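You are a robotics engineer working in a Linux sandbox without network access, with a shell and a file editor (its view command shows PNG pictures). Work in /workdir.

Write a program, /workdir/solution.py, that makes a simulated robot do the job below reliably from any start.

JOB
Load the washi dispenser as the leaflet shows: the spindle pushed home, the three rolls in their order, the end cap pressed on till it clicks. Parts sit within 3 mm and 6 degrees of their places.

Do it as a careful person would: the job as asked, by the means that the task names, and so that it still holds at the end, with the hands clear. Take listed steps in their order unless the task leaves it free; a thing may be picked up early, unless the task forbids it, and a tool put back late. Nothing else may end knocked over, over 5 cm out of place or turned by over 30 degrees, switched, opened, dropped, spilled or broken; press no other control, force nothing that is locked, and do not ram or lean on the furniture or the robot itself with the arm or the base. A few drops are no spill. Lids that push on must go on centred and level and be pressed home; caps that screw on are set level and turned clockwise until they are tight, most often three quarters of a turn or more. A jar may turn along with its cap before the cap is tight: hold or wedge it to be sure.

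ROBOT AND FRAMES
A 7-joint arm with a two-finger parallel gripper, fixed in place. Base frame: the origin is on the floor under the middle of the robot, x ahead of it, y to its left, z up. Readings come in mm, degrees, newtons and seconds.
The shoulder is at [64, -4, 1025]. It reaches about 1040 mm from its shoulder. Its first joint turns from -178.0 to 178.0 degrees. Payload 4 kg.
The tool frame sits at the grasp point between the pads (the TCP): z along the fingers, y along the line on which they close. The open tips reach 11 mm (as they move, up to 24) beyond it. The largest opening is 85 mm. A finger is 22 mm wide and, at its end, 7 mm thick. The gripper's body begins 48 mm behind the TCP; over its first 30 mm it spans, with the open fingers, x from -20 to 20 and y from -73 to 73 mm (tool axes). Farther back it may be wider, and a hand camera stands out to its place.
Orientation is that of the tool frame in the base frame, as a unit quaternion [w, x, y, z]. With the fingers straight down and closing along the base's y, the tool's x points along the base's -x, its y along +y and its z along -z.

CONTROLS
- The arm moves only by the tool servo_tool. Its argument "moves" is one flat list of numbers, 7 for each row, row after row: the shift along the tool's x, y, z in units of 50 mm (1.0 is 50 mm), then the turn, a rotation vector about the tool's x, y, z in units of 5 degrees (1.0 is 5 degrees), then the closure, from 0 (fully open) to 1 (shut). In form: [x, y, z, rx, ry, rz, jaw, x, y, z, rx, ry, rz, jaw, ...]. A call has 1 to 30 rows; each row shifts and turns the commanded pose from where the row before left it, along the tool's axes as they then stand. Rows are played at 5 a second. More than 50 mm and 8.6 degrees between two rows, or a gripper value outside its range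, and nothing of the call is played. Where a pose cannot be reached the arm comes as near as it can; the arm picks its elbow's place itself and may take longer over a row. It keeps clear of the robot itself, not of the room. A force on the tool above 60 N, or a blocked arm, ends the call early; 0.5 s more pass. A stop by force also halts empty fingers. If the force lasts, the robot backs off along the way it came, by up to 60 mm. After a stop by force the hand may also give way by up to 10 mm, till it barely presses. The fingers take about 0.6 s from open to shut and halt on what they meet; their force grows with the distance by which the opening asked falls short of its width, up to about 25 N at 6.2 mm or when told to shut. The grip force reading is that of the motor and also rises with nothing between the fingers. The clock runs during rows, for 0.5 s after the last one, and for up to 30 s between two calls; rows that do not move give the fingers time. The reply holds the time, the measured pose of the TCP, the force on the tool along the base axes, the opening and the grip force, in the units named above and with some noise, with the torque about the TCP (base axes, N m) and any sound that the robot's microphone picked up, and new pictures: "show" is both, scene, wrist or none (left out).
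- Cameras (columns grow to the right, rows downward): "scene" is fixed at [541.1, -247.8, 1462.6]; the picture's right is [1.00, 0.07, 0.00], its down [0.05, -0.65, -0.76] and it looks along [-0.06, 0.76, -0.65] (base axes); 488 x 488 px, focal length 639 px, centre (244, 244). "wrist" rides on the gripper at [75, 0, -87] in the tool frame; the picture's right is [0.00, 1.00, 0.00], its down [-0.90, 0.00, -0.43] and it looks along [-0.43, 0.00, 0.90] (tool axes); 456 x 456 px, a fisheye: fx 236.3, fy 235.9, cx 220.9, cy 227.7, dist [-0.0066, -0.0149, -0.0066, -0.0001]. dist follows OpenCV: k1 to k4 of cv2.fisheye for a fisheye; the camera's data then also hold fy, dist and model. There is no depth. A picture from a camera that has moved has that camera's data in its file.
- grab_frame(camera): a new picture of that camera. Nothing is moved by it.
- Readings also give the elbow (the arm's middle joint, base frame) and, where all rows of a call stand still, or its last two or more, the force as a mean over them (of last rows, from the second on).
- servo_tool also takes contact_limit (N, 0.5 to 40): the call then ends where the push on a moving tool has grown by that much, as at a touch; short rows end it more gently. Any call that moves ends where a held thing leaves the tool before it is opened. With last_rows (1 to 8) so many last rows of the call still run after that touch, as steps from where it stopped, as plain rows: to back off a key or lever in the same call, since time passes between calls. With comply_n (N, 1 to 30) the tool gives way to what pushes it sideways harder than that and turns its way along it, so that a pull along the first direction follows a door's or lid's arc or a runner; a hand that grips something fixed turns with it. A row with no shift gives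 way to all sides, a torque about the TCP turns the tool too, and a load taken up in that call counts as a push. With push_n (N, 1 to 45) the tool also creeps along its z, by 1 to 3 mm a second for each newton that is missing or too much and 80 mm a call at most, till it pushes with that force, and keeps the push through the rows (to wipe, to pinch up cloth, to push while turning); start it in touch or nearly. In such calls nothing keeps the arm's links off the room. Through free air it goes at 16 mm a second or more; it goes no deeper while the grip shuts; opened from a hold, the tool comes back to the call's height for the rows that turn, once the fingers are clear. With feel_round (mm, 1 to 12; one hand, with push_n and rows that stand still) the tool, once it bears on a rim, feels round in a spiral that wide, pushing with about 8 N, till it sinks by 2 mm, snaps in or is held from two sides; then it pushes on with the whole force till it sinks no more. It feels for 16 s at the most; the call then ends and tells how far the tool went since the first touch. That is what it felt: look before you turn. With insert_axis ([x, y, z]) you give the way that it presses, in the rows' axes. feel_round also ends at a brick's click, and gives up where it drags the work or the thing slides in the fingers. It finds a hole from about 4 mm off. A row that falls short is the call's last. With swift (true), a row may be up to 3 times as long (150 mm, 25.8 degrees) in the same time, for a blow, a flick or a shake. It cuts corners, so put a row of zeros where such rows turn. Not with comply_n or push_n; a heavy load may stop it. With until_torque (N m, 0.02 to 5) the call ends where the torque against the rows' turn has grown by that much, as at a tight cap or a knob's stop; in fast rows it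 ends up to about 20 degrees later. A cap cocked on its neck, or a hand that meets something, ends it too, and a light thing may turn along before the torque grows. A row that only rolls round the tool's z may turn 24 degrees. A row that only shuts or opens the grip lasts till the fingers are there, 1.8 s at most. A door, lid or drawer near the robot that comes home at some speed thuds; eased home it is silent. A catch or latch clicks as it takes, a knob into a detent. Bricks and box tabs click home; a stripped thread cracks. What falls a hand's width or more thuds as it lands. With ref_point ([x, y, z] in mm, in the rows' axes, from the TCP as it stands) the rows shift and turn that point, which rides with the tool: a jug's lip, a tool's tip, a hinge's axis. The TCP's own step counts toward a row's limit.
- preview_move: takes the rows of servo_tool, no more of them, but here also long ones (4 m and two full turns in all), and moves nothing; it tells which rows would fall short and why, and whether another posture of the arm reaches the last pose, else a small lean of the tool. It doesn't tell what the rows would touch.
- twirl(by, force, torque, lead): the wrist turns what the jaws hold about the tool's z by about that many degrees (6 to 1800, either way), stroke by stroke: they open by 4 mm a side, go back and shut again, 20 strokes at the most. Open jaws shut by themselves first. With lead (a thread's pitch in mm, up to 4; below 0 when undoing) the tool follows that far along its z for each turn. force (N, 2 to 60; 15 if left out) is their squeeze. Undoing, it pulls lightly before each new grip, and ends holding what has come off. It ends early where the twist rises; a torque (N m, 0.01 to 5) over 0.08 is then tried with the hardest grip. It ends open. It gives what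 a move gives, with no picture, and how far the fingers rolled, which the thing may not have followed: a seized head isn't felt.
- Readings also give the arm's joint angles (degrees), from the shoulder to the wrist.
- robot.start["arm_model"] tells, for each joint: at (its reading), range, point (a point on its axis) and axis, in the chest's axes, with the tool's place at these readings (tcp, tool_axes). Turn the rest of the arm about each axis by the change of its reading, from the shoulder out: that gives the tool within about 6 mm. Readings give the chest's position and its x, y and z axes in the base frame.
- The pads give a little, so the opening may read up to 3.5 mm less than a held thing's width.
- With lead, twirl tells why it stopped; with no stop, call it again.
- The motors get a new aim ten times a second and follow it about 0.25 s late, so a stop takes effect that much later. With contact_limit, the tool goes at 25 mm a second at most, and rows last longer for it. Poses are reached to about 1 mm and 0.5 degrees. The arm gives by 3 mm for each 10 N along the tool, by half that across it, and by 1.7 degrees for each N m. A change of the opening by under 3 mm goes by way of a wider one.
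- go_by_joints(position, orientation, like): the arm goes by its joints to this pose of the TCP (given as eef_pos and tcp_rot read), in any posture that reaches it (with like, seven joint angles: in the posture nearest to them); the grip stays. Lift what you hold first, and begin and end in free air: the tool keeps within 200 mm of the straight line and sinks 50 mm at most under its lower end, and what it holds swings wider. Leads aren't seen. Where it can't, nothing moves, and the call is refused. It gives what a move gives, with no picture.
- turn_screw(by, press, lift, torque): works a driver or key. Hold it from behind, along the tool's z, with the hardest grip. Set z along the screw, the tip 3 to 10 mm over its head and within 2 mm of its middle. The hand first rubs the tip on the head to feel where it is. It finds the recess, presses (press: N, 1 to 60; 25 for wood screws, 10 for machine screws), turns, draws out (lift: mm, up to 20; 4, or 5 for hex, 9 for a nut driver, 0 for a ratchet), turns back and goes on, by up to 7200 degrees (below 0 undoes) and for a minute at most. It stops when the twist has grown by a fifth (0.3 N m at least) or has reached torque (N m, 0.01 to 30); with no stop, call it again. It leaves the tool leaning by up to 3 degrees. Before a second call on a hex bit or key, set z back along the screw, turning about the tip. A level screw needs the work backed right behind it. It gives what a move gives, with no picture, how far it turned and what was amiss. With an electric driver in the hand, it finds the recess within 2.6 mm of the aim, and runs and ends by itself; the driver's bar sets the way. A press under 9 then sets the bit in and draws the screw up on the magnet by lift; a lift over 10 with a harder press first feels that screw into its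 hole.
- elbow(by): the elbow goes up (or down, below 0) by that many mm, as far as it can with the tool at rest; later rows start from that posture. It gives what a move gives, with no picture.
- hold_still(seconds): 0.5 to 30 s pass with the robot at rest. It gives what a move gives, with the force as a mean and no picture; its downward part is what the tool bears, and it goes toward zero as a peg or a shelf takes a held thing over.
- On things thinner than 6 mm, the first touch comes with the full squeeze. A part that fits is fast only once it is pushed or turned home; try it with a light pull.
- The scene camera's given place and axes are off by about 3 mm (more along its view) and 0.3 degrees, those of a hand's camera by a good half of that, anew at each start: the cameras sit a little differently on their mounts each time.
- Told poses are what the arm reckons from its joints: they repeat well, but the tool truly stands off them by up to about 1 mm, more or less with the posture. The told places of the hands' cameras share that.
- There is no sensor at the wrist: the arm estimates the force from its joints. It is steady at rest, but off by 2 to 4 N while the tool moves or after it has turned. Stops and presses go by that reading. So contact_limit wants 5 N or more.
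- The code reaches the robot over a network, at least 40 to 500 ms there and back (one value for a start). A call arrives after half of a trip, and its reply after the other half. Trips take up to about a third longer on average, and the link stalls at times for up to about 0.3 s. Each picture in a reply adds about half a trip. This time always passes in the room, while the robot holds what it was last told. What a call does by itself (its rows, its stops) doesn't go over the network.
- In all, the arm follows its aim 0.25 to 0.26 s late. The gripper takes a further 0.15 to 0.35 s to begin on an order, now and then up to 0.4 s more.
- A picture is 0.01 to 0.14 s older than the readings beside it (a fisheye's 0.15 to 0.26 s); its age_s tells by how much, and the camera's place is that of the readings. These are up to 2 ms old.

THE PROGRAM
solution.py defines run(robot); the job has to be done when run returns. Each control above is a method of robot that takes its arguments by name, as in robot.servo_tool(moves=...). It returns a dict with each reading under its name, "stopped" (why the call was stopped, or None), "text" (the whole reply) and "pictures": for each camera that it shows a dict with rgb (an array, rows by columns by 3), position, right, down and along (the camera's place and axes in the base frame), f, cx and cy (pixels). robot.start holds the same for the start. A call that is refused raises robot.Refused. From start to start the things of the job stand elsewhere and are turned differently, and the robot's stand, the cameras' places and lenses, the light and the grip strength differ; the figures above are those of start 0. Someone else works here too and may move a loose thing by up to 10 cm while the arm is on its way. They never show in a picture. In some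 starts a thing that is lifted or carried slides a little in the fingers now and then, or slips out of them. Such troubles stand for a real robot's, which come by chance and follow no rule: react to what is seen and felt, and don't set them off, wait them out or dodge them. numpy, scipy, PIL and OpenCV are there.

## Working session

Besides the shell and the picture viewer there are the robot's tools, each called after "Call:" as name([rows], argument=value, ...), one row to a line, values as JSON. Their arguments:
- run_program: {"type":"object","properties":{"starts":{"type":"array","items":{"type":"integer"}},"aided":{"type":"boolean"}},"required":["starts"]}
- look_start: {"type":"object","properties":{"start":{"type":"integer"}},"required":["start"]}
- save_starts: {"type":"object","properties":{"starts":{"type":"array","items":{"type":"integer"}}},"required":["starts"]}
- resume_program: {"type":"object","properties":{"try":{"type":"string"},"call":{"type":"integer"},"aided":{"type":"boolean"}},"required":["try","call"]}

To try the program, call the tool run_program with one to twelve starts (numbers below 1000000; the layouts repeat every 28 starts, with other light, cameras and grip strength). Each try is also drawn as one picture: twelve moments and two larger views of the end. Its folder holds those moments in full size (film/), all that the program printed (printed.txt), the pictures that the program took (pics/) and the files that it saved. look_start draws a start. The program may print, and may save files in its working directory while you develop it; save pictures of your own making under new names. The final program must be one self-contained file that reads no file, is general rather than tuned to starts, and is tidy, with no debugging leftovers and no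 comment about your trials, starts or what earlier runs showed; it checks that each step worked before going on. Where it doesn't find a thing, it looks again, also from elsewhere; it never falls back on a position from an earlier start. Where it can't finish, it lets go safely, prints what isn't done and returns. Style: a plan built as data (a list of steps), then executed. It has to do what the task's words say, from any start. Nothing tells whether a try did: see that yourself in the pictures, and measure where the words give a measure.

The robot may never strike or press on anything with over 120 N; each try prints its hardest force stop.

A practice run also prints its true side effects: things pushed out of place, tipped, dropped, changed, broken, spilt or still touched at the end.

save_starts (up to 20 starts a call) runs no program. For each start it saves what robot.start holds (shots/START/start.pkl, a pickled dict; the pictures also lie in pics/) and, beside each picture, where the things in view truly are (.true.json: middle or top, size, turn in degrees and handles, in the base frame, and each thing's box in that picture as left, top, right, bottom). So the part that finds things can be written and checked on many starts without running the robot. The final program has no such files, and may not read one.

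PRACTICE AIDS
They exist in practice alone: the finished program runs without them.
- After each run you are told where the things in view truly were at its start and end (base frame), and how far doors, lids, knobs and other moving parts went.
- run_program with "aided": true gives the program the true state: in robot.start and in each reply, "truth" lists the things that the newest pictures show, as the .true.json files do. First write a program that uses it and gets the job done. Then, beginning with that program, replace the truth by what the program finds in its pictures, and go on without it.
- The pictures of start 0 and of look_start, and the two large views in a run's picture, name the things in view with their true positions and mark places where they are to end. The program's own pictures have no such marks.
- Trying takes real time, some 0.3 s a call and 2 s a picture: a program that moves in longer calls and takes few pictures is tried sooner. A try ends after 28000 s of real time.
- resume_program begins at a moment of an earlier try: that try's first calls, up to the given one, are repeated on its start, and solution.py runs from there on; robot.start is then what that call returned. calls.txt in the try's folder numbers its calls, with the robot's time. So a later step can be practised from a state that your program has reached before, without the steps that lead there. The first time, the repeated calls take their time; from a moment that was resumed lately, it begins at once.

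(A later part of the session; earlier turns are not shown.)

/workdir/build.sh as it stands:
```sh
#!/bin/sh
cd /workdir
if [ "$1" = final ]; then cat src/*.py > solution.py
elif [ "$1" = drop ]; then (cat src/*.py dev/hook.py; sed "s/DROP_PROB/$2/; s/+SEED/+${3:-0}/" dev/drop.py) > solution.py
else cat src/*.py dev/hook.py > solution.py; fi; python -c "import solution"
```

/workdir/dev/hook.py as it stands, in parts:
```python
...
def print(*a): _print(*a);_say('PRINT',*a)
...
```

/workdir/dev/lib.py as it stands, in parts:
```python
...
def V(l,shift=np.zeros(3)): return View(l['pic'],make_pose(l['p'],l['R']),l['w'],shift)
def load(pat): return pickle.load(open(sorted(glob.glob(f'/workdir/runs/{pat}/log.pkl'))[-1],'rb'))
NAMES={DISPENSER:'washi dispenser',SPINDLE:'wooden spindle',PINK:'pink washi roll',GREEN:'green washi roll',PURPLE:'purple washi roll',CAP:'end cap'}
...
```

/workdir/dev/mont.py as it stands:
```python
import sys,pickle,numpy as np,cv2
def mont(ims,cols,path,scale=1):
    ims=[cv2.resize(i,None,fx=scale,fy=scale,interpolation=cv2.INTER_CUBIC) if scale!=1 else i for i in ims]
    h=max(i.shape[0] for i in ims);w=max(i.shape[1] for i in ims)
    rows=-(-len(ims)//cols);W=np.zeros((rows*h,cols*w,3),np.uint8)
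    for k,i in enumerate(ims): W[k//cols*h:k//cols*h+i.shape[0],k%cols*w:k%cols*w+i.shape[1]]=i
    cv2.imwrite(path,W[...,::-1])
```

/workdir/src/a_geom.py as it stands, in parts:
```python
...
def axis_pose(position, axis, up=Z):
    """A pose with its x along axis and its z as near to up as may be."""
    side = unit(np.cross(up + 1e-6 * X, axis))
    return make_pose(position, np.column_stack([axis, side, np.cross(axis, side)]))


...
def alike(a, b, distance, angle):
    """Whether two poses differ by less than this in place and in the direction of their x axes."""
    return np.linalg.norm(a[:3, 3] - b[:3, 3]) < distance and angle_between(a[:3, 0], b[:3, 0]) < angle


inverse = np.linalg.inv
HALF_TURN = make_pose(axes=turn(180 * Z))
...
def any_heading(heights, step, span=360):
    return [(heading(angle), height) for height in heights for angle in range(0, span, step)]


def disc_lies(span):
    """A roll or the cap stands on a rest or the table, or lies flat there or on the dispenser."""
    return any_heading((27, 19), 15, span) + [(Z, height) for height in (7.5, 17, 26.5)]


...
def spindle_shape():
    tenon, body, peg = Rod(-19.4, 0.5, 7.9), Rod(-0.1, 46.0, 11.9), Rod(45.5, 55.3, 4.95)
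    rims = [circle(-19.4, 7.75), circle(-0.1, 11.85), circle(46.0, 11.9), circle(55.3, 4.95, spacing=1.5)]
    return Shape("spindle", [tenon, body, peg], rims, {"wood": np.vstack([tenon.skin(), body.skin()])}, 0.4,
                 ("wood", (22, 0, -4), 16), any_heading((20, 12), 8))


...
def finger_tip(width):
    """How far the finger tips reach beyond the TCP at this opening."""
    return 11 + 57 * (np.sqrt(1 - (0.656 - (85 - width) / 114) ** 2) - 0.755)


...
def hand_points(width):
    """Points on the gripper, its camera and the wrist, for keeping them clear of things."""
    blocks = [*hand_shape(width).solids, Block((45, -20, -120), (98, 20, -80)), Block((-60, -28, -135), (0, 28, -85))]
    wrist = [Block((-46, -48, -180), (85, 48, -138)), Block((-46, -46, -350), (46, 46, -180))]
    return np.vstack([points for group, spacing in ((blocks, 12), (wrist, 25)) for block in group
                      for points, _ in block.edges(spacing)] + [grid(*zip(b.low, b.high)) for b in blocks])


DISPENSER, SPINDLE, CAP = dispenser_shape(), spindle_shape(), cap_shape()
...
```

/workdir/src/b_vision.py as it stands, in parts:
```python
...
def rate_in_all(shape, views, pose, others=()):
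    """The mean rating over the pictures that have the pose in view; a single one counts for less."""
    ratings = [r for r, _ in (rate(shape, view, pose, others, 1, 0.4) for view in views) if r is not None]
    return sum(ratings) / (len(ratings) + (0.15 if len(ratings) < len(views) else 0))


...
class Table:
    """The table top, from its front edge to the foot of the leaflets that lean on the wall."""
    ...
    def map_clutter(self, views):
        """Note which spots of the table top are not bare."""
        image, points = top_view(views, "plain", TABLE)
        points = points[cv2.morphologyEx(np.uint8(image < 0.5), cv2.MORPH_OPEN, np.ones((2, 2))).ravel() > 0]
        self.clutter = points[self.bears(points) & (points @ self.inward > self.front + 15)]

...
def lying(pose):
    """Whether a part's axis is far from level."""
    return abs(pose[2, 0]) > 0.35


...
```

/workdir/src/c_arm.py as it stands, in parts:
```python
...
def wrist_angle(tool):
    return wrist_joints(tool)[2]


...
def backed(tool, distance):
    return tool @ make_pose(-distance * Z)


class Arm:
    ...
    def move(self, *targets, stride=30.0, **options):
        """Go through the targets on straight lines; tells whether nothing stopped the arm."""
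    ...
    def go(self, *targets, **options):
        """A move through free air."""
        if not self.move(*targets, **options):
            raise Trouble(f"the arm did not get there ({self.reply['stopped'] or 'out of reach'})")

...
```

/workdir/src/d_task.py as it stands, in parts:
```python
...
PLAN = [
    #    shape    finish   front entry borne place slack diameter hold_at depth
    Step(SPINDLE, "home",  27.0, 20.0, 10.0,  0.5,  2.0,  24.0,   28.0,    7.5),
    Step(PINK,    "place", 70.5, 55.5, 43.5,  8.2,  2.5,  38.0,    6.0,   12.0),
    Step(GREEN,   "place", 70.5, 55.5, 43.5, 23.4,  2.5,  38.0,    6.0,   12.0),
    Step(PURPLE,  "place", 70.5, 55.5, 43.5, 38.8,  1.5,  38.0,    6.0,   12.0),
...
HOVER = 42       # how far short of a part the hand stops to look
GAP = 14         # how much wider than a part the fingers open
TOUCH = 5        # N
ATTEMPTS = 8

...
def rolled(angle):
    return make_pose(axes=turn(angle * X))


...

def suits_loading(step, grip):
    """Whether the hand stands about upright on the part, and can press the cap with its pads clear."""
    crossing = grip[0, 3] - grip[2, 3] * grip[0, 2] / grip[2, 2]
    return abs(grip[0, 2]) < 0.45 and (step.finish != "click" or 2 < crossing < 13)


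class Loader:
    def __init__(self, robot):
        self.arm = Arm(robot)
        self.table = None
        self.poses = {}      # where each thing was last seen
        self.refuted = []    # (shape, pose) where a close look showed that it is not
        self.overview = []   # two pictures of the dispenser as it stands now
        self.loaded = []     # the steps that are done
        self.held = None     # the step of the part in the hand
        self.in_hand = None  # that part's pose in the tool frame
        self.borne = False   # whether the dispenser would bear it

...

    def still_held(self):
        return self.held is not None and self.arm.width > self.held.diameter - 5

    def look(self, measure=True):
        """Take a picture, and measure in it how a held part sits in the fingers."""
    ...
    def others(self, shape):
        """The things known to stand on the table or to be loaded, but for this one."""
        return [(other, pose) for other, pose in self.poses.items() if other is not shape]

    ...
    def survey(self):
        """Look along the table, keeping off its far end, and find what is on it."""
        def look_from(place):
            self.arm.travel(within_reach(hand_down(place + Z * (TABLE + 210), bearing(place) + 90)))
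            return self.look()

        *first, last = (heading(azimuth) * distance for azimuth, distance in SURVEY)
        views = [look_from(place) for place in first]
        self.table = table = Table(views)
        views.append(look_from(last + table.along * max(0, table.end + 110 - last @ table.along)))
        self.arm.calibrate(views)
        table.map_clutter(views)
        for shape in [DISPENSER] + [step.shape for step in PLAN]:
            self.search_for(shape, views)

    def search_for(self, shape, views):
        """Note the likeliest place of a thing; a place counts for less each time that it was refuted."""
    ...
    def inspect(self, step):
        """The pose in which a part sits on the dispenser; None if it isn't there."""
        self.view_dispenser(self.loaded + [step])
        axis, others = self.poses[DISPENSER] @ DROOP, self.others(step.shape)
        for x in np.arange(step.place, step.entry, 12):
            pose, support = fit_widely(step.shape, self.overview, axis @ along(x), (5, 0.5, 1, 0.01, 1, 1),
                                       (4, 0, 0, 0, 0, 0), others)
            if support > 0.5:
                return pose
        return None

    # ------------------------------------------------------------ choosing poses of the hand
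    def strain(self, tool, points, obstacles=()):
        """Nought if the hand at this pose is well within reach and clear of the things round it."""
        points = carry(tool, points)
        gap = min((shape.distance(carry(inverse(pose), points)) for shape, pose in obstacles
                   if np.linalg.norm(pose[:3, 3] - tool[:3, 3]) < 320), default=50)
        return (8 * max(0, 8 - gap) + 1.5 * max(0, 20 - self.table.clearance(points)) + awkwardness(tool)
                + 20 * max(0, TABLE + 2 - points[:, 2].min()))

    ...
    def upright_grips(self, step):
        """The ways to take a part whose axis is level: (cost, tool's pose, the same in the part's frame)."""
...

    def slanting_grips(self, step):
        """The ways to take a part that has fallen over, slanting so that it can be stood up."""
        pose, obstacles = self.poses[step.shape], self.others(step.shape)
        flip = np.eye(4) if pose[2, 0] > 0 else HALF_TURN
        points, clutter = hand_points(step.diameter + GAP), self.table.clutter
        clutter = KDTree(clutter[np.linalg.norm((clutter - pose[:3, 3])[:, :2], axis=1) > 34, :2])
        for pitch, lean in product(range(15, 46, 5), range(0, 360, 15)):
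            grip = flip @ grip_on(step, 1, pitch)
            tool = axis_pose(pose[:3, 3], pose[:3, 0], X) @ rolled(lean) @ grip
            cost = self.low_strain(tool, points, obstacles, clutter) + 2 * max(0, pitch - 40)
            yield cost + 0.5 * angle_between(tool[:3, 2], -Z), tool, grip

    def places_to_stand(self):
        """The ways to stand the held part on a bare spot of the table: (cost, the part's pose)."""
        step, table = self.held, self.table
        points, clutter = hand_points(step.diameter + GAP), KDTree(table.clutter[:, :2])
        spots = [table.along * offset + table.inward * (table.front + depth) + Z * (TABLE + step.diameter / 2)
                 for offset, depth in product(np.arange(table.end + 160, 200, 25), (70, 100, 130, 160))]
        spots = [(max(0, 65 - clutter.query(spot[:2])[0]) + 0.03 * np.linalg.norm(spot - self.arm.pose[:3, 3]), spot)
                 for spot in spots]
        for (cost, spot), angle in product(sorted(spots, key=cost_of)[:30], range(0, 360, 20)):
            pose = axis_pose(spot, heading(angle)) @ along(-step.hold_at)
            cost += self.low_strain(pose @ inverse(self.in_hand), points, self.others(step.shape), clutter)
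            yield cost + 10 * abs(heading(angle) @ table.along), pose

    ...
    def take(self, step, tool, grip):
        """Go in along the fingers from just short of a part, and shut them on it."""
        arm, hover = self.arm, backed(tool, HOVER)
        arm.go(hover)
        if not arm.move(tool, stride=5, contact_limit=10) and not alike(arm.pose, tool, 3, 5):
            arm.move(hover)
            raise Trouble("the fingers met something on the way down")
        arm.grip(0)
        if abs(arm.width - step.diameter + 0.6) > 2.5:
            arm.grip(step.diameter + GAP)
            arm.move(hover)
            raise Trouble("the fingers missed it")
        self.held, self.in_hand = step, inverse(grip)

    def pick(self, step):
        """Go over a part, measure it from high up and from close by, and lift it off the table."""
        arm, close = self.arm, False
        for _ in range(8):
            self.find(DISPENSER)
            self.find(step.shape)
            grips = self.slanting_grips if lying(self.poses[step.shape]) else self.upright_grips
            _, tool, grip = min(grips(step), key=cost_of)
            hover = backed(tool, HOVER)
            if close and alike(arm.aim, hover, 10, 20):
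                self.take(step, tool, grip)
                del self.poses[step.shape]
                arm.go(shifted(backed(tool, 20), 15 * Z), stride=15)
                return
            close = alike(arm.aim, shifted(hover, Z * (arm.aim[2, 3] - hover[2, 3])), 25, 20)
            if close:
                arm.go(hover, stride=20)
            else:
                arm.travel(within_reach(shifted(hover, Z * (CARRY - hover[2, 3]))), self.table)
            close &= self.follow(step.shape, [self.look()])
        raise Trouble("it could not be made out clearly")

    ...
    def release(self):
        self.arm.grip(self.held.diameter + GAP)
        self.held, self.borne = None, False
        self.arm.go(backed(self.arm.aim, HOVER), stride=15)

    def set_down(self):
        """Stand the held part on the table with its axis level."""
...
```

Call:
run_program(starts=[10,11,12], aided=true)

```text
start 10: the program ran to its end; ended at 253 s after 140 calls; force stops 0; side effects: none; picture: runs/018_start10/film.png
truly, at the start (base frame, mm): washi dispenser middle [505.0, 293.0, 780.0], turned 82.0 degrees; wooden spindle middle [675.0, 41.0, 760.0], turned 57.0 degrees; pink washi roll middle [638.0, 235.0, 767.0], turned -128.0 degrees; green washi roll middle [615.0, 168.0, 767.0], turned 46.0 degrees; purple washi roll middle [576.0, 206.0, 767.0], turned 46.0 degrees; end cap middle [680.0, 200.0, 767.0], turned 51.0 degrees; roll rest middle [596.0, 188.0, 745.0], turned -44.0 degrees; spindle rest middle [680.0, 38.0, 745.0], turned -33.0 degrees; roll rest middle [659.0, 217.0, 745.0], turned -38.0 degrees
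truly, at the end (base frame, mm): washi dispenser middle [505.0, 293.0, 780.0], turned 81.0 degrees; wooden spindle middle [492.0, 288.0, 797.0], turned 173.0 degrees; pink washi roll middle [490.0, 341.0, 779.0], turned 80.0 degrees; green washi roll middle [619.0, 168.0, 767.0], turned -172.0 degrees; purple washi roll middle [604.0, 185.0, 766.0], turned 132.0 degrees; end cap middle [682.0, 201.0, 767.0], turned -128.0 degrees; leaflet middle [645.0, 454.0, 883.0], turned -47.0 degrees; roll rest middle [596.0, 188.0, 745.0], turned -44.0 degrees; roll rest middle [660.0, 218.0, 745.0], turned -39.0 degrees; purple bead middle [292.0, 496.0, 757.0], turned -45.0 degrees; knurled end knob middle [332.0, 535.0, 758.0], turned -135.0 degrees; green bead middle [299.0, 568.0, 757.0], turned -45.0 degrees; gold spacer middle [259.0, 528.0, 754.0], turned -45.0 degrees; bead board middle [279.0, 548.0, 748.0], turned -45.0 degrees; heart bead middle [227.0, 561.0, 760.0], turned -45.0 degrees; gold spacer middle [266.0, 600.0, 754.0], turned -45.0 degrees
spindle: the arm did not get there (dev drop)
pink roll: the arm did not get there (dev drop)
pink roll: the fingers met something on the way down
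pink roll: the fingers met something on the way down
pink roll: the fingers met something on the way down
pink roll: the fingers met something on the way down
pink roll: the fingers met something on the way down
pink roll: the fingers met something on the way down
pink roll: the fingers met something on the way down
Not loaded: pink roll, green roll, purple roll, end cap

start 11: the program ran to its end; ended at 630 s after 326 calls; force stops 0; side effects: none; picture: runs/018_start11/film.png
truly, at the start (base frame, mm): washi dispenser middle [478.0, 278.0, 780.0], turned 15.0 degrees; wooden spindle middle [745.0, -37.0, 760.0], turned 37.0 degrees; pink washi roll middle [669.0, 182.0, 767.0], turned -132.0 degrees; green washi roll middle [655.0, 91.0, 767.0], turned 43.0 degrees; purple washi roll middle [618.0, 131.0, 767.0], turned 43.0 degrees; end cap middle [709.0, 144.0, 767.0], turned 48.0 degrees; spindle rest middle [749.0, -41.0, 745.0], turned -53.0 degrees; roll rest middle [637.0, 112.0, 745.0], turned -47.0 degrees
truly, at the end (base frame, mm): washi dispenser middle [476.0, 278.0, 780.0], turned 15.0 degrees; wooden spindle middle [466.0, 288.0, 797.0], turned 113.0 degrees; pink washi roll middle [456.0, 285.0, 797.0], turned -85.0 degrees; green washi roll middle [471.0, 289.0, 796.0], turned 117.0 degrees; purple washi roll middle [486.0, 292.0, 796.0], turned 103.0 degrees; end cap middle [503.0, 297.0, 796.0], turned -84.0 degrees; purple bead middle [327.0, 390.0, 757.0], turned -45.0 degrees; leaflet middle [673.0, 363.0, 883.0], turned -45.0 degrees; roll rest middle [637.0, 112.0, 745.0], turned -48.0 degrees; knurled end knob middle [367.0, 429.0, 758.0], turned -135.0 degrees; roll rest middle [689.0, 163.0,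 745.0], turned -42.0 degrees; gold spacer middle [295.0, 422.0, 754.0], turned -45.0 degrees; bead board middle [315.0, 442.0, 748.0], turned -45.0 degrees; green bead middle [334.0, 462.0, 757.0], turned -45.0 degrees; heart bead middle [262.0, 455.0, 760.0], turned -45.0 degrees; gold spacer middle [302.0, 494.0, 754.0], turned -45.0 degrees
purple roll: the arm did not get there (dev drop)
purple roll: the arm did not get there (stopped in row 30: the held thing left the tool; the commanded pose is now the measured one)
end cap: the arm did not get there (dev drop)
end cap: the fingers missed it
end cap: the fingers missed it
end cap: the fingers missed it
The dispenser is loaded.

start 12: the program ran to its end; ended at 552 s after 284 calls; force stops 0; side effects: none; picture: runs/018_start12/film.png
truly, at the start (base frame, mm): washi dispenser middle [400.0, 428.0, 780.0], turned 129.0 degrees; wooden spindle middle [716.0, 84.0, 760.0], turned 38.0 degrees; pink washi roll middle [590.0, 299.0, 767.0], turned -110.0 degrees; green washi roll middle [530.0, 185.0, 767.0], turned 31.0 degrees; purple washi roll middle [502.0, 232.0, 767.0], turned 31.0 degrees; end cap middle [641.0, 278.0, 767.0], turned 69.0 degrees; roll rest middle [517.0, 209.0, 745.0], turned -59.0 degrees; roll rest middle [615.0, 288.0, 745.0], turned -20.0 degrees; spindle rest middle [720.0, 79.0, 745.0], turned -52.0 degrees; leaflet middle [648.0, 464.0, 883.0], turned -50.0 degrees; purple bead middle [292.0, 496.0, 757.0], turned -45.0 degrees
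truly, at the end (base frame, mm): washi dispenser middle [430.0, 386.0, 780.0], turned 130.0 degrees; wooden spindle middle [426.0, 373.0, 797.0], turned -134.0 degrees; pink washi roll middle [432.0, 365.0, 796.0], turned -143.0 degrees; green washi roll middle [422.0, 377.0, 796.0], turned 27.0 degrees; purple washi roll middle [412.0, 389.0, 796.0], turned 46.0 degrees; end cap middle [402.0, 402.0, 796.0], turned 10.0 degrees; roll rest middle [517.0, 209.0, 745.0], turned -58.0 degrees; roll rest middle [616.0, 290.0, 745.0], turned -21.0 degrees; purple bead middle [292.0, 496.0, 757.0], turned -45.0 degrees; leaflet middle [648.0, 464.0, 883.0], turned -50.0 degrees; knurled end knob middle [332.0, 535.0, 758.0], turned -135.0 degrees; gold spacer middle [260.0, 528.0, 754.0], turned -45.0 degrees; bead board middle [279.0, 548.0, 748.0], turned -45.0 degrees; green bead middle [299.0, 568.0, 757.0], turned -45.0 degrees; gold spacer middle [267.0, 600.0, 754.0], turned -45.0 degrees; spindle rest middle [720.0, 79.0, 745.0], turned -52.0 degrees
pink roll: the arm did not get there (dev drop)
purple roll: the arm did not get there (dev drop)
The dispenser is loaded.
```

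```bash
cd /workdir; for s in 10 11 12; do echo == $s; grep -E "DROP|tilted|FIND|PICKED|SETDOWN|stop:|PRINT|cpu|table|PRESS|INSPECT [a-z ]*\[" runs/018_start$s/dev.txt | cut -c1-150 | sed 's/the force on the tool changed by as much as was aske/touch/' | head -44; done
```

```text
== 10
 15.3 table 45.0 455 727 -563 [ 2.1  0.1 -1. ]
 50.2 PICKED spindle sense +1 tilt 0 pred [  0.  62. -37.] w 23.5 q [  4.  55.   2.  62.  -1.  62. -35.]
 50.2 DROP spindle 14 23 [589.7 207.7 875. ]
 56.0 PRINT spindle: the arm did not get there (dev drop)
 87.1 FIND spindle (array([567.3, 191.4, 763. ]), array([0.2, 1. , 0. ])) true [571.0, 210.0, 763.0]
104.0 PICKED spindle sense +1 tilt 2 pred [ 2. 51. 56.] w 23.5 q [  8.  49. -26.  81.  22.  54.  38.]
126.4    stop: stopped in row 8: touch  [ 0.7 -1.1 -0.3]
127.6    stop: stopped in row 3: touch  [0.7 0.8 0.3]
136.0 INSPECT spindle [ 1.1  0.2 -0.3] true [ 0.7 -0.4 -1. ] q [ 16.  32. -29. 102.  19.  51.  28.]
153.9 PICKED pink roll sense -1 tilt 0 pred [  0.  63. -61.] w 37.6 q [ 24.  55.   5.  62.  -4.  64. -58.]
153.9 DROP pink roll 13 15 [488.2 334.  875. ]
158.8   tilted [488.2 334.  875. ]
162.6 PRINT pink roll: the arm did not get there (dev drop)
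201.6 FIND pink roll (array([489.8, 340.8, 780.2]), array([-1. ,  0.2,  0. ])) true [490.0, 341.0, 779.0]
214.4    stop: stopped in row 4: touch  [-1.7  0.   0.4]
215.2 PRINT pink roll: the fingers met something on the way down
220.5    stop: stopped in row 4: touch  [1.6 0.2 1.4]
221.3 PRINT pink roll: the fingers met something on the way down
226.6    stop: stopped in row 4: touch  [-3.  -2.4  2.1]
227.4 PRINT pink roll: the fingers met something on the way down
232.8    stop: stopped in row 5: touch  [-2.8  1.9 -0.2]
233.6 PRINT pink roll: the fingers met something on the way down
238.8    stop: stopped in row 4: touch  [-0.8 -1.8  0.8]
239.6 PRINT pink roll: the fingers met something on the way down
244.9    stop: stopped in row 4: touch  [ 0.6 -0.3  1.2]
245.8 PRINT pink roll: the fingers met something on the way down
251.2    stop: stopped in row 4: touch  [1.5 0.8 2.4]
252.0 PRINT pink roll: the fingers met something on the way down
253.4 PRINT Not loaded: pink roll, green roll, purple roll, end cap
253.4 cpu 39 [array([ 0.7, -0.4, -1. ]), array([ 70.8,   9.8, -19. ]), array([ -79.9, -144.7,  -31. ]), array([ -65.5, -127.2,  -32. ]), array([ -37.5
== 11
 21.5 table 45.0 410 682 -547 [ 0.1 -0.3  0. ]
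 61.2 PICKED spindle sense -1 tilt 2 pred [  2.  81. 132.] w 23.7 q [-11.  71. -28.  31.  24.  83. 124.]
 88.2    stop: stopped in row 8: touch  [-2.7 -0.4 -1.6]
 89.7    stop: stopped in row 3: touch  [ 0.1  0.2 -1.9]
 97.9 INSPECT spindle [ 0.7 -0.   0.2] true [ 0.6 -0.3 -1. ] q [  2.  48. -45.  80.  35.  66. 143.]
114.9 PICKED pink roll sense -1 tilt 1 pred [  1.  66. 122.] w 37.6 q [  5.  60. -29.  56.  26.  69. 108.]
132.1    stop: stopped in row 6: touch  [-0.8 -0.3  0.8]
153.4 INSPECT pink roll [ 8.8 -0.1 -0.2] true [ 9.4  0.1 -1. ] q [  2.  48. -44.  80.  34.  66. 144.]
170.0 PICKED green roll sense -1 tilt 1 pred [  1.  61. 125.] w 38.0 q [ -5.  56. -28.  66.  24.  64. 109.]
206.7 INSPECT green roll [24.2  0.5 -0.7] true [24.   0.4 -2. ] q [  2.  48. -44.  80.  34.  66. 144.]
223.7 PICKED purple roll sense -1 tilt 1 pred [  2.  56. 120.] w 37.6 q [ -2.  52. -27.  74.  24.  59. 103.]
223.7 DROP purple roll 1 12 [621.4 126.4 834.8]
226.3   tilted [621.4 126.4 825. ]
230.3 PRINT purple roll: the arm did not get there (dev drop)
264.9 FIND purple roll (array([633.5, 125.6, 765.7]), array([-0.7,  0.7,  0. ])) true [641.0, 120.0, 758.0]
294.4 PICKED purple roll sense +1 tilt 50 pred [  80.   50. -154.] w 37.6 q [  69.   64.   53.  103.   13.   17. -103.]
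303.4    stop: stopped in row 30: the held thing left the tool; the commanded pose is  [ 1.6 -2.3  2.2]
303.4 PRINT purple roll: the arm did not get there (stopped in row 30: the held thing left the tool; the commanded pose is now the measured one)
337.2 FIND purple roll (array([550.9, 192.5, 748.6]), array([-0. ,  0.1,  1. ])) true [552.0, 192.0, 747.0]
355.3 PICKED purple roll sense +1 tilt 51 pred [ 63.  60. 147.] w 37.6 q [-35.  66. -45.  95. -15.  38. 112.]
372.5    stop: stopped in row 12: the force on the tool changed by as much as was ask  [ 1.7 -0.8  0.1]
375.3 SETDOWN [553.1  76.4 795.1] tilt 46 q [-15.  51.   4. 101. -63.  58. -32.]
394.8 PICKED purple roll sense +1 tilt 0 pred [   1.   45. -113.] w 37.6 q [ 31.  44.  28.  94. -26.  49. -92.]
418.5    stop: stopped in row 4: touch  [ 1.1 -1.8  3.1]
432.5 INSPECT purple roll [39.3  0.1 -0.8] true [39.5  0.4 -2. ] q [ 28.  29.   1. 103.  -1.  49. -12.]
447.2 PICKED end cap sense +1 tilt 0 pred [  0.  71. -54.] w 37.6 q [ 17.  62.  15.  47. -14.  72. -47.]
447.2 DROP end cap 2 12 [715.  137.5 875. ]
450.9 PRINT end cap: the arm did not get there (dev drop)
461.9 INSPECT end cap [53.5 -1.1 -4.9] true [ 228.9 -146.7  -47. ] q [ 30.  29.   3. 102.  -2.  49. -11.]
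473.2 PRINT end cap: the fingers missed it
479.1 INSPECT end cap [53.8 -0.8 -5.4] true [ 228.9 -146.7  -47. ] q [ 29.  29.   2. 102.  -2.  49. -12.]
489.8 PRINT end cap: the fingers missed it
495.5 INSPECT end cap [53.5 -1.3 -4.5] true [ 228.9 -146.7  -47. ] q [ 30.  29.   3. 103.  -2.  49. -11.]
506.4 PRINT end cap: the fingers missed it
534.5 FIND end cap (array([706.7, 201.1, 752.6]), array([0.1, 0.2, 1. ])) true [708.0, 201.0, 751.0]
554.5 PICKED end cap sense +1 tilt 37 pred [ 61.  35. 106.] w 38.0 q [-14.  57. -30.  85. -18.  23.  76.]
570.3    stop: stopped in row 12: the force on the tool changed by as much as was ask  [ 0.  -1.4  2.3]
573.2 SETDOWN [518.2 117.  799.3] tilt 42 q [ -6.  46.   9. 110. -69.  53. -31.]
590.3 PICKED end cap sense +1 tilt 0 pred [   0.   44. -116.] w 37.6 q [ 38.  44.  32.  96. -29.  49. -92.]
611.1    stop: stopped in row 3: touch  [2.2 1.4 0.8]
617.0    stop: None snap [9.2 3.4 5. ]
617.8 PRESS calls 7 went [-2.7  0.3 -0.1] True
627.6 INSPECT end cap [56.  -0.6 -2.2] true [56.7 -1.1 -2. ] q [ 31.  29.   5. 103.  -3.  49. -10.]
629.4 PRINT The dispenser is loaded.
== 12
 15.0 table 45.0 460 732 -553 [ 0.1  0.8 -0.3]
 53.7 PICKED spindle sense -1 tilt 3 pred [  2.  74. 124.] w 23.9 q [ -2.  65. -24.  43.  20.  76. 114.]
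 82.9    stop: stopped in row 8: touch  [0.5 0.4 2.4]
 84.5    stop: stopped in row 3: touch  [-0.8  0.9  0. ]
 93.0 INSPECT spindle [ 1.   0.3 -0.2] true [ 1.  -0.3 -1. ] q [ 66.  32.  18.  99. -12.  51. -92.]
110.0 PICKED pink roll sense -1 tilt 0 pred [  0.  60. -50.] w 37.6 q [ 34.  53.   9.  68.  -8.  60. -44.]
110.0 DROP pink roll 2 15 [585.6 301.5 855. ]
112.8   tilted [585.6 301.5 825. ]
116.7 PRINT pink roll: the arm did not get there (dev drop)
152.8 FIND pink roll (array([565.6, 293.9, 754. ]), array([-0.3,  0. ,  1. ])) true [566.0, 294.0, 754.0]
168.2 PICKED pink roll sense +1 tilt 34 pred [ 29.  83. 149.] w 37.6 q [  2.  69. -36.  52.   3.  80. 133.]
184.6    stop: stopped in row 12: the force on the tool changed by as much as was ask  [ 0.1 -0.5  2. ]
187.5 SETDOWN [652.8 135.  799.1] tilt 42 q [ -1.  56.  11.  82. -63.  62. -51.]
205.1 PICKED pink roll sense -1 tilt 0 pred [   0.   64. -118.] w 37.2 q [  31.   60.   34.   60.  -31.   69. -100.]
273.2    stop: stopped in row 13: the force on the tool changed by as much as was ask  [0.4 0.7 2.1]
285.6 INSPECT pink roll [ 8.6  0.2 -0.6] true [ 8.3 -0.5 -1. ] q [ 70.  32.  24. 100. -18.  51. -87.]
301.7 PICKED green roll sense -1 tilt 0 pred [  1.  46. -82.] w 37.2 q [ 38.  43.  25.  93. -22.  48. -62.]
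338.1 INSPECT green roll [23.6 -0.3 -1.6] true [23.9 -0.6 -2. ] q [ 70.  32.  25. 100. -18.  52. -87.]
353.0 PICKED purple roll sense -1 tilt 0 pred [  1.  45. -88.] w 37.2 q [ 44.  42.  24.  94. -22.  48. -68.]
353.0 DROP purple roll 3 12 [500.3 238.  875. ]
355.9   tilted [520.1 257.8 825. ]
359.6 PRINT purple roll: the arm did not get there (dev drop)
396.8 FIND purple roll (array([541.7, 235.8, 752.7]), array([0.2, 0.2, 1. ])) true [542.0, 236.0, 752.0]
425.3 PICKED purple roll sense +1 tilt 41 pred [  70.   43. -121.] w 37.6 q [ 79.  54.  46. 107.  12.  20. -73.]
436.4    stop: stopped in row 12: the force on the tool changed by as much as was ask  [ 1.4 -1.   1.2]
439.3 SETDOWN [640.5 141.1 801.4] tilt 39 q [  0.  48.   6.  99. -75.  40. -54.]
458.0 PICKED purple roll sense -1 tilt 0 pred [   0.   63. -137.] w 37.2 q [  31.   59.   34.   60.  -31.   68. -119.]
492.5 INSPECT purple roll [38.9 -0.2 -2. ] true [39.6 -0.6 -2. ] q [ 67.  32.  20.  99. -14.  52. -91.]
509.7 PICKED end cap sense +1 tilt 4 pred [  3.  61. -44.] w 37.6 q [ 28.  56.   9.  60. -12.  62. -38.]
538.4    stop: None snap [-7.6  5.8  4.5]
539.3 PRESS calls 4 went [-0.7  0.5 -0.5] True
540.9    stop: stopped in row 4: touch  [-1.5  0.7  0.4]
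549.8 INSPECT end cap [57.7 -1.2 -2.3] true [56.  -1.3 -2. ] q [ 21.  34. -29. 100.  20.  52.  72.]
552.0 PRINT The dispenser is loaded.
552.0 cpu 74 [array([ 0.3, -1.1, -1. ]), array([ 8.3, -0.5, -2. ]), array([23.9, -0.6, -2. ]), array([39.6, -0.6, -2. ]), array([56. , -1.3, -2. ])]
```

View /workdir/runs/018_start10/film.png

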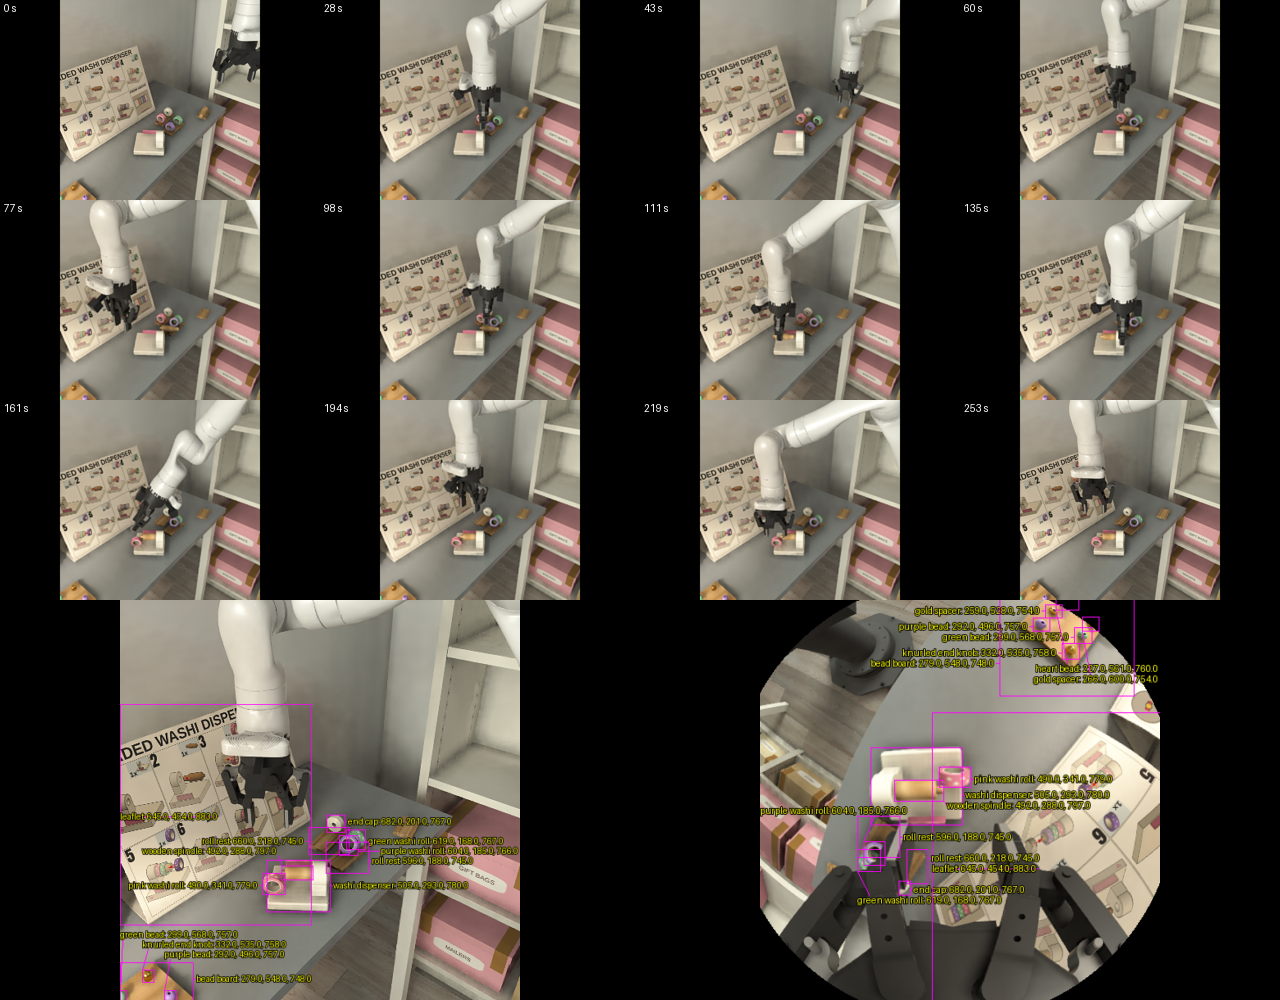

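```bash
cd /workdir; awk '$1>=205 && $1<=286' runs/018_start12/dev.txt | cut -c1-150; grep -h "inspect end cap" runs/01[678]*/dev.txt | awk '{print $1,$(NF-6),$(NF-4),$(NF-2),$NF}' | tr '\n' '|'
```

```text
205.1 PICKED pink roll sense -1 tilt 0 pred [   0.   64. -118.] w 37.2 q [  31.   60.   34.   60.  -31.   69. -100.]
205.1   seat [ 1.   0.2 -0.4] [-0.   1.7 -0.2]
210.2 #30 inhand pink roll [ 6.5 -0.9 11.6] pitch 0.3 sup 0.94 w 37.2
210.2 #30 dispenser_stays dispenser 1 [438.8 358.8 797.9] yaw 130.4 moved 0.6 sup 0.86 rate 0.69 col 0.88
215.9 #31 inhand pink roll [ 6.4 -0.9 11.8] pitch 0.0 sup 0.94 w 37.2
215.9 #31 dispenser_stays dispenser 1 [438.6 358.6 798.1] yaw 130.4 moved 0.7 sup 0.83 rate 0.68 col 0.90
215.9 #31 measure dispenser 4 [438.8 358.7 798.1] yaw 130.5 moved 0.4 sup 0.80 rate 0.67 col 0.87
215.9   seat [ 1.   0.2 -0.3] [-0.   1.6 -0.2]
225.4   slid to 50.5: [52.6 -0.5  0.6]
227.2   seat [ 0.9 -0.1 -0.4] [-0.   1.7 -0.4]
230.0 #32 inhand pink roll [ 6.4 -0.6 11.3] pitch 1.6 sup 0.92 w 37.2
230.0 #32 dispenser_stays dispenser 1 [438.9 358.8 797.9] yaw 130.5 moved 0.2 sup 0.89 rate 0.69 col 0.88
235.6 #33 inhand pink roll [ 6.5 -0.9 11.3] pitch 1.3 sup 0.94 w 37.2
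235.6 #33 dispenser_stays dispenser 1 [438.2 359.2 798.1] yaw 130.2 moved 0.8 sup 0.70 rate 0.66 col 0.89
235.6 #33 measure dispenser 4 [438.9 358.8 798.1] yaw 130.5 moved 0.1 sup 0.80 rate 0.66 col 0.86
235.6   seat [ 0.9  0.2 -0.3] [0.  1.6 0. ]
245.1   slid to 50.5: [52.8  0.1  0.2]
246.8   seat [ 0.9 -0.  -0.4] [-0.   1.7 -0.3]
249.5 #34 inhand pink roll [ 6.6 -0.7 11.1] pitch 1.6 sup 0.95 w 37.2
249.5 #34 dispenser_stays dispenser 1 [438.6 359.1 798. ] yaw 130.2 moved 0.5 sup 0.80 rate 0.71 col 0.89
255.6 #35 inhand pink roll [ 6.4 -0.9 11.1] pitch 1.4 sup 0.95 w 37.2
255.6 #35 dispenser_stays dispenser 1 [438.8 358.7 798.2] yaw 130.5 moved 0.2 sup 0.82 rate 0.67 col 0.90
255.6 #35 measure dispenser 4 [438.9 358.8 798.2] yaw 130.5 moved 0.0 sup 0.80 rate 0.67 col 0.87
255.6   seat [ 1.   0.2 -0.3] [0.  1.5 0.5]
264.0   slid to 50.5: [50.4  0.2  0.7]
265.0 #36 dispenser_stays dispenser 1 [439.  358.4 798.1] yaw 130.6 moved 0.4 sup 0.82 rate 0.66 col 0.93
267.5   slid to 41.5: [41.7 -0.8  0.9]
268.5 #37 dispenser_stays dispenser 1 [438.4 359.1 798.2] yaw 130.4 moved 0.6 sup 0.81 rate 0.63 col 0.95
273.2    stop: stopped in row 13: the force on the tool changed by as much as was ask  [0.4 0.7 2.1]
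276.9   slid to 8.2: [ 7.8 -0.   0. ]
282.4 #38 measure dispenser 1 [438.8 359.1 797.7] yaw 130.3 moved 0.6 sup 0.85 rate 0.69 col 0.84
285.6 #39 measure dispenser 2 [439.  359.1 798.1] yaw 130.4 moved 0.4 sup 0.82 rate 0.67 col 0.85
285.6 #39 inspect pink roll 2 [433.3 365.5 797.6] yaw 130.9 moved 0.4 sup 0.94 rate 0.80 col 0.94
285.6 INSPECT pink roll [ 8.6  0.2 -0.6] true [ 8.3 -0.5 -1. ] q [ 70.  32.  24. 100. -18.  51. -87.]
325.0 1.3 0.77 0.65 1.00|299.1 3.1 0.64 0.54 1.00|305.7 3.2 0.67 0.52 1.00|325.4 0.7 0.61 0.51 1.00|297.7 0.9 0.69 0.69 0.90|299.1 1.4 0.80 0.56 1.00|461.9 3.9 0.57 0.33 0.88|479.1 4.0 0.57 0.36 0.78|495.5 3.7 0.54 0.32 0.89|512.0 2.2 0.49 0.33 0.81|627.6 0.6 0.66 0.56 1.00|549.8 2.1 0.77 0.58 1.00|
```

```bash
cd /workdir; grep -E "inhand|measure dispenser [124]" runs/018_start12/dev.txt | awk '$1<200 || $1>286' | cut -c1-100 | grep -vE "dispenser 1" | head -40; cd dev; python - <<'E'
from lib import *
L=load('018_start12')
last=None
for i,l in enumerate(L):
    t=l['truth'].get('washi dispenser')
    if t and (last is None or np.linalg.norm(np.array(t['centre'])-last)>1.5): print(i,l['t'],l['tag'],t['centre'],t['yaw'],l['p']);last=np.array(t['centre'])
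E
```

```text
 36.0 #6 measure dispenser 2 [437.2 358.8 797.9] yaw 130.7 moved 0.3 sup 0.92 rate 0.65 col 0.80
 61.4 #9 inhand spindle [28.1 -0.6 20.2] pitch -2.6 sup 0.83 w 23.9
 67.2 #10 inhand spindle [28.2 -0.6 20.3] pitch -2.8 sup 0.91 w 23.9
 67.2 #10 measure dispenser 4 [437.8 359.2 797.4] yaw 130.3 moved 0.9 sup 0.64 rate 0.67 col 0.87
 93.0 #14 measure dispenser 2 [439.1 359.  798.4] yaw 130.5 moved 0.6 sup 0.83 rate 0.64 col 0.84
127.7 #18 measure dispenser 2 [439.2 359.  798.1] yaw 130.5 moved 0.3 sup 0.83 rate 0.65 col 0.84
169.2 #27 inhand pink roll [-7.9 -0.4 18.7] pitch -42.5 sup 0.97 w 37.6
306.0 #42 inhand green roll [ 6.9 -0.9  7.1] pitch -0.0 sup 0.94 w 37.2
311.8 #43 inhand green roll [ 6.8 -0.7  7. ] pitch -0.2 sup 0.91 w 37.2
311.8 #43 measure dispenser 4 [438.9 358.8 798.2] yaw 130.5 moved 0.3 sup 0.80 rate 0.68 col 0.86
338.1 #47 measure dispenser 2 [438.8 359.2 798.5] yaw 130.2 moved 0.8 sup 0.81 rate 0.67 col 0.85
372.1 #51 measure dispenser 2 [438.9 359.1 798.4] yaw 130.3 moved 1.0 sup 0.79 rate 0.66 col 0.84
426.4 #61 inhand purple roll [-9.1 -0.2 19.9] pitch -38.8 sup 0.86 w 37.6
463.2 #64 inhand purple roll [ 6.2 -0.9 10.7] pitch 0.4 sup 0.96 w 37.2
468.9 #65 inhand purple roll [ 6.1 -0.8 11.5] pitch 0.6 sup 0.93 w 37.2
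468.9 #65 measure dispenser 4 [438.8 358.8 798.3] yaw 130.4 moved 0.3 sup 0.78 rate 0.68 col 0.85
492.5 #69 measure dispenser 2 [438.9 359.1 798.4] yaw 130.3 moved 0.3 sup 0.83 rate 0.67 col 0.85
517.1 #72 inhand end cap [-7.   0.1 11.3] pitch -1.0 sup 0.76 w 37.6
523.1 #73 inhand end cap [-6.7  0.  11.3] pitch -0.8 sup 0.85 w 37.6
523.1 #73 measure dispenser 4 [438.8 359.2 798.1] yaw 130.3 moved 0.4 sup 0.69 rate 0.60 col 0.76
549.8 #76 measure dispenser 2 [437.2 358.6 798. ] yaw 130.7 moved 0.3 sup 0.88 rate 0.62 col 0.78
0 4.8 look_from [400.0, 428.0, 780.0] 129.0 [372.8 443.7 950.4]
4 29.3 view_dispenser [430.0, 386.0, 780.0] 130.0 [421.1 379.7 875.5]
```

```bash
cd /workdir; python - <<'E'
s=open('src/a_geom.py').read()
s=s.replace('''    """A roll or the cap stands on a rest or the table, or lies flat there or on the dispenser."""
    return any_heading((27, 19), 15, span)''','''    """A roll or the cap stands or lies flat on a rest, the table or the dispenser."""
    return any_heading((27, 19, 39), 15, span)''')
s=s.replace("any_heading((20, 12), 8))","any_heading((20, 12, 31), 8))")
open('src/a_geom.py','w').write(s)

s=open('src/d_task.py').read()
def rep(a,b,n=1):
    global s
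    assert s.count(a)==n,(a,s.count(a))
    s=s.replace(a,b)
rep('''TOUCH = 5        # N
''','''THICKNESS = 15   # of a roll or the cap
TOUCH = 5        # N
''')
rep('''def suits_loading(step, grip):
    """Whether the hand stands about upright on the part, and can press the cap with its pads clear."""
    crossing = grip[0, 3] - grip[2, 3] * grip[0, 2] / grip[2, 2]
    return abs(grip[0, 2]) < 0.45 and (step.finish != "click" or 2 < crossing < 13)
''','''def by_faces(grip):
    return abs(grip[0, 1]) > 0.7


def girth(step, grip):
    """How wide the part is between the pads."""
    return THICKNESS if by_faces(grip) else step.diameter


def suits_loading(step, grip):
    """Whether the hand stands about upright on the part, and can press the cap with its pads clear."""
    crossing = grip[0, 3] - grip[2, 3] * grip[0, 2] / grip[2, 2]
    return not by_faces(grip) and abs(grip[0, 2]) < 0.45 and (step.finish != "click" or 2 < crossing < 13)
''')
rep('''        self.overview = []   # two''','''        self.blocked = []    # poses of the tool that something was in the way of
        self.overview = []   # two''')
rep('''    def still_held(self):
        return self.held is not None and self.arm.width > self.held.diameter - 5
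''','''    def held_girth(self):
        return girth(self.held, inverse(self.in_hand))

    def still_held(self):
        return self.held is not None and self.arm.width > self.held_girth() - 5
''')
rep('''            table.map_clutter(views)
            self.search_for(shape, views)
''','''            table.map_clutter(views)
            for other in {shape, *(step.shape for step in PLAN if step not in self.loaded and step is not self.held)}:
                self.search_for(other, views)
''')
rep('''            if support > 0.5:
                return pose
        return None
''','''            if support > 0.5 and rate_in_all(step.shape, self.overview, pose, others) > 0.42:
                return pose
        return None
''')
rep('''        return (8 * max(0, 8 - gap) + 1.5''','''        return (8 * max(0, 8 - gap) + 60 * max(0, 2 - gap) + 1.5''')
rep('''    def slanting_grips(self, step):''','''    def face_grips(self, step):
        """The ways to lift a standing roll or cap by its faces, for when its sides are boxed in."""
        pose, obstacles = self.poses[step.shape], self.others(step.shape)
        points = hand_points(THICKNESS + GAP)
        for sense, lean in product((1, -1), range(-20, 21, 10)):
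            grip = axis_pose((finger_tip(THICKNESS) - 2) * Z, sense * Y, -Z)
            tool = axis_pose(pose[:3, 3], pose[:3, 0]) @ rolled(lean) @ grip
            cost = self.strain(tool, points, obstacles) + abs(lean) + 0.03 * abs(wrist_angle(tool) - self.arm.wrist)
            yield cost + 140, tool, grip

    def slanting_grips(self, step):''')
rep('''    def places_to_stand(self):''','''    def best_grip(self, step):
        """The tool's pose for taking a loose part, in the room and in the part's frame."""
        if lying(self.poses[step.shape]):
            options = [*self.slanting_grips(step)]
        else:
            options = [*self.upright_grips(step), *(self.face_grips(step) if step.shape is not SPINDLE else ())]

        def cost(option):
            return option[0] + 60 * sum(alike(option[1], tool, 15, 35) or alike(option[1] @ HALF_TURN, tool, 15, 35)
                                        for tool in self.blocked)

        return min(options, key=cost)[1:]

    def places_to_stand(self):''')
rep('''        points, clutter = hand_points(step.diameter + GAP), KDTree(table.clutter[:, :2])''','''        points, clutter = hand_points(self.held_girth() + GAP), KDTree(table.clutter[:, :2])''')
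rep('''        arm, hover = self.arm, backed(tool, HOVER)
        arm.go(hover)
        if not arm.move(tool, stride=5, contact_limit=10) and not alike(arm.pose, tool, 3, 5):
            arm.move(hover)
''','''        arm, hover, width = self.arm, backed(tool, HOVER), girth(step, grip)
        arm.go(hover)
        if not arm.move(tool, stride=5, contact_limit=10) and not alike(arm.pose, tool, 3, 5):
            self.blocked.append(tool)
            arm.move(hover)
''')
rep('''        if abs(arm.width - step.diameter + 0.6) > 2.5:
            arm.grip(step.diameter + GAP)
''','''        if abs(arm.width - width + 0.6) > 2.5:
            self.blocked.append(tool)
            arm.grip(width + GAP)
''')
rep('''            grips = self.slanting_grips if lying(self.poses[step.shape]) else self.upright_grips
            _, tool, grip = min(grips(step), key=cost_of)
            hover = backed(tool, HOVER)
            if close and alike(arm.aim, hover, 10, 20):
''','''            tool, grip = self.best_grip(step)
            hover, arm.opening = backed(tool, HOVER), girth(step, grip) + GAP
            if close and alike(arm.aim, hover, 10, 20):
''')
rep('''        self.arm.grip(self.held.diameter + GAP)
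        self.held''','''        self.arm.grip(self.held_girth() + GAP)
        self.held''')
rep('''            self.look()
            self.set_down()
            self.pick(step)
''','''            self.look(measure=not by_faces(inverse(self.in_hand)))
            self.set_down()
            self.pick(step)
''')
open('src/d_task.py','w').write(s)
E
./build.sh drop 0.5; cd dev; python - <<'E'
from lib import *
class R:
    class Refused(Exception): pass
    start=dict(tcp_rot=[0,0,1,0],eef_pos=[500,300,900],width=85,**{'joint angles':[0]*7})
L=load('018_start10');l=L[-1];ld=Loader(R);ld.table=Table([V(x) for x in L[:3]])
ld.poses={s:l['poses'][s.name] for s in NAMES if s.name in l['poses']};print([k.name for k in ld.poses])
print(min(o[0] for o in ld.upright_grips(PLAN[1])),min(o[0] for o in ld.face_grips(PLAN[1])))
E
```

```text
['dispenser', 'spindle', 'pink roll', 'green roll', 'purple roll', 'end cap']
105.98809128618117 168.21603844952048
```

```bash
cd /workdir; sed -i 's/return option\[0\] + 60 \* sum/return option[0] + 80 * sum/' src/d_task.py; ./build.sh drop 0.5
cat > dev/sum.sh <<'E'
#!/bin/sh
# usage: sum.sh RUN [pattern]
for d in /workdir/runs/$1_start*; do echo == $(basename $d); grep -E "${2:-DROP|FIND|SETDOWN|PRINT|cpu|PICKED.*tilt [2-9][0-9]}" $d/dev.txt | sed -E 's/the force on the tool changed by as much as was aske?/touch/; s/array//g; s/ +/ /g' | cut -c1-150 | head -${3:-30}; done
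E
chmod +x dev/sum.sh
```

```text
(no output)
```

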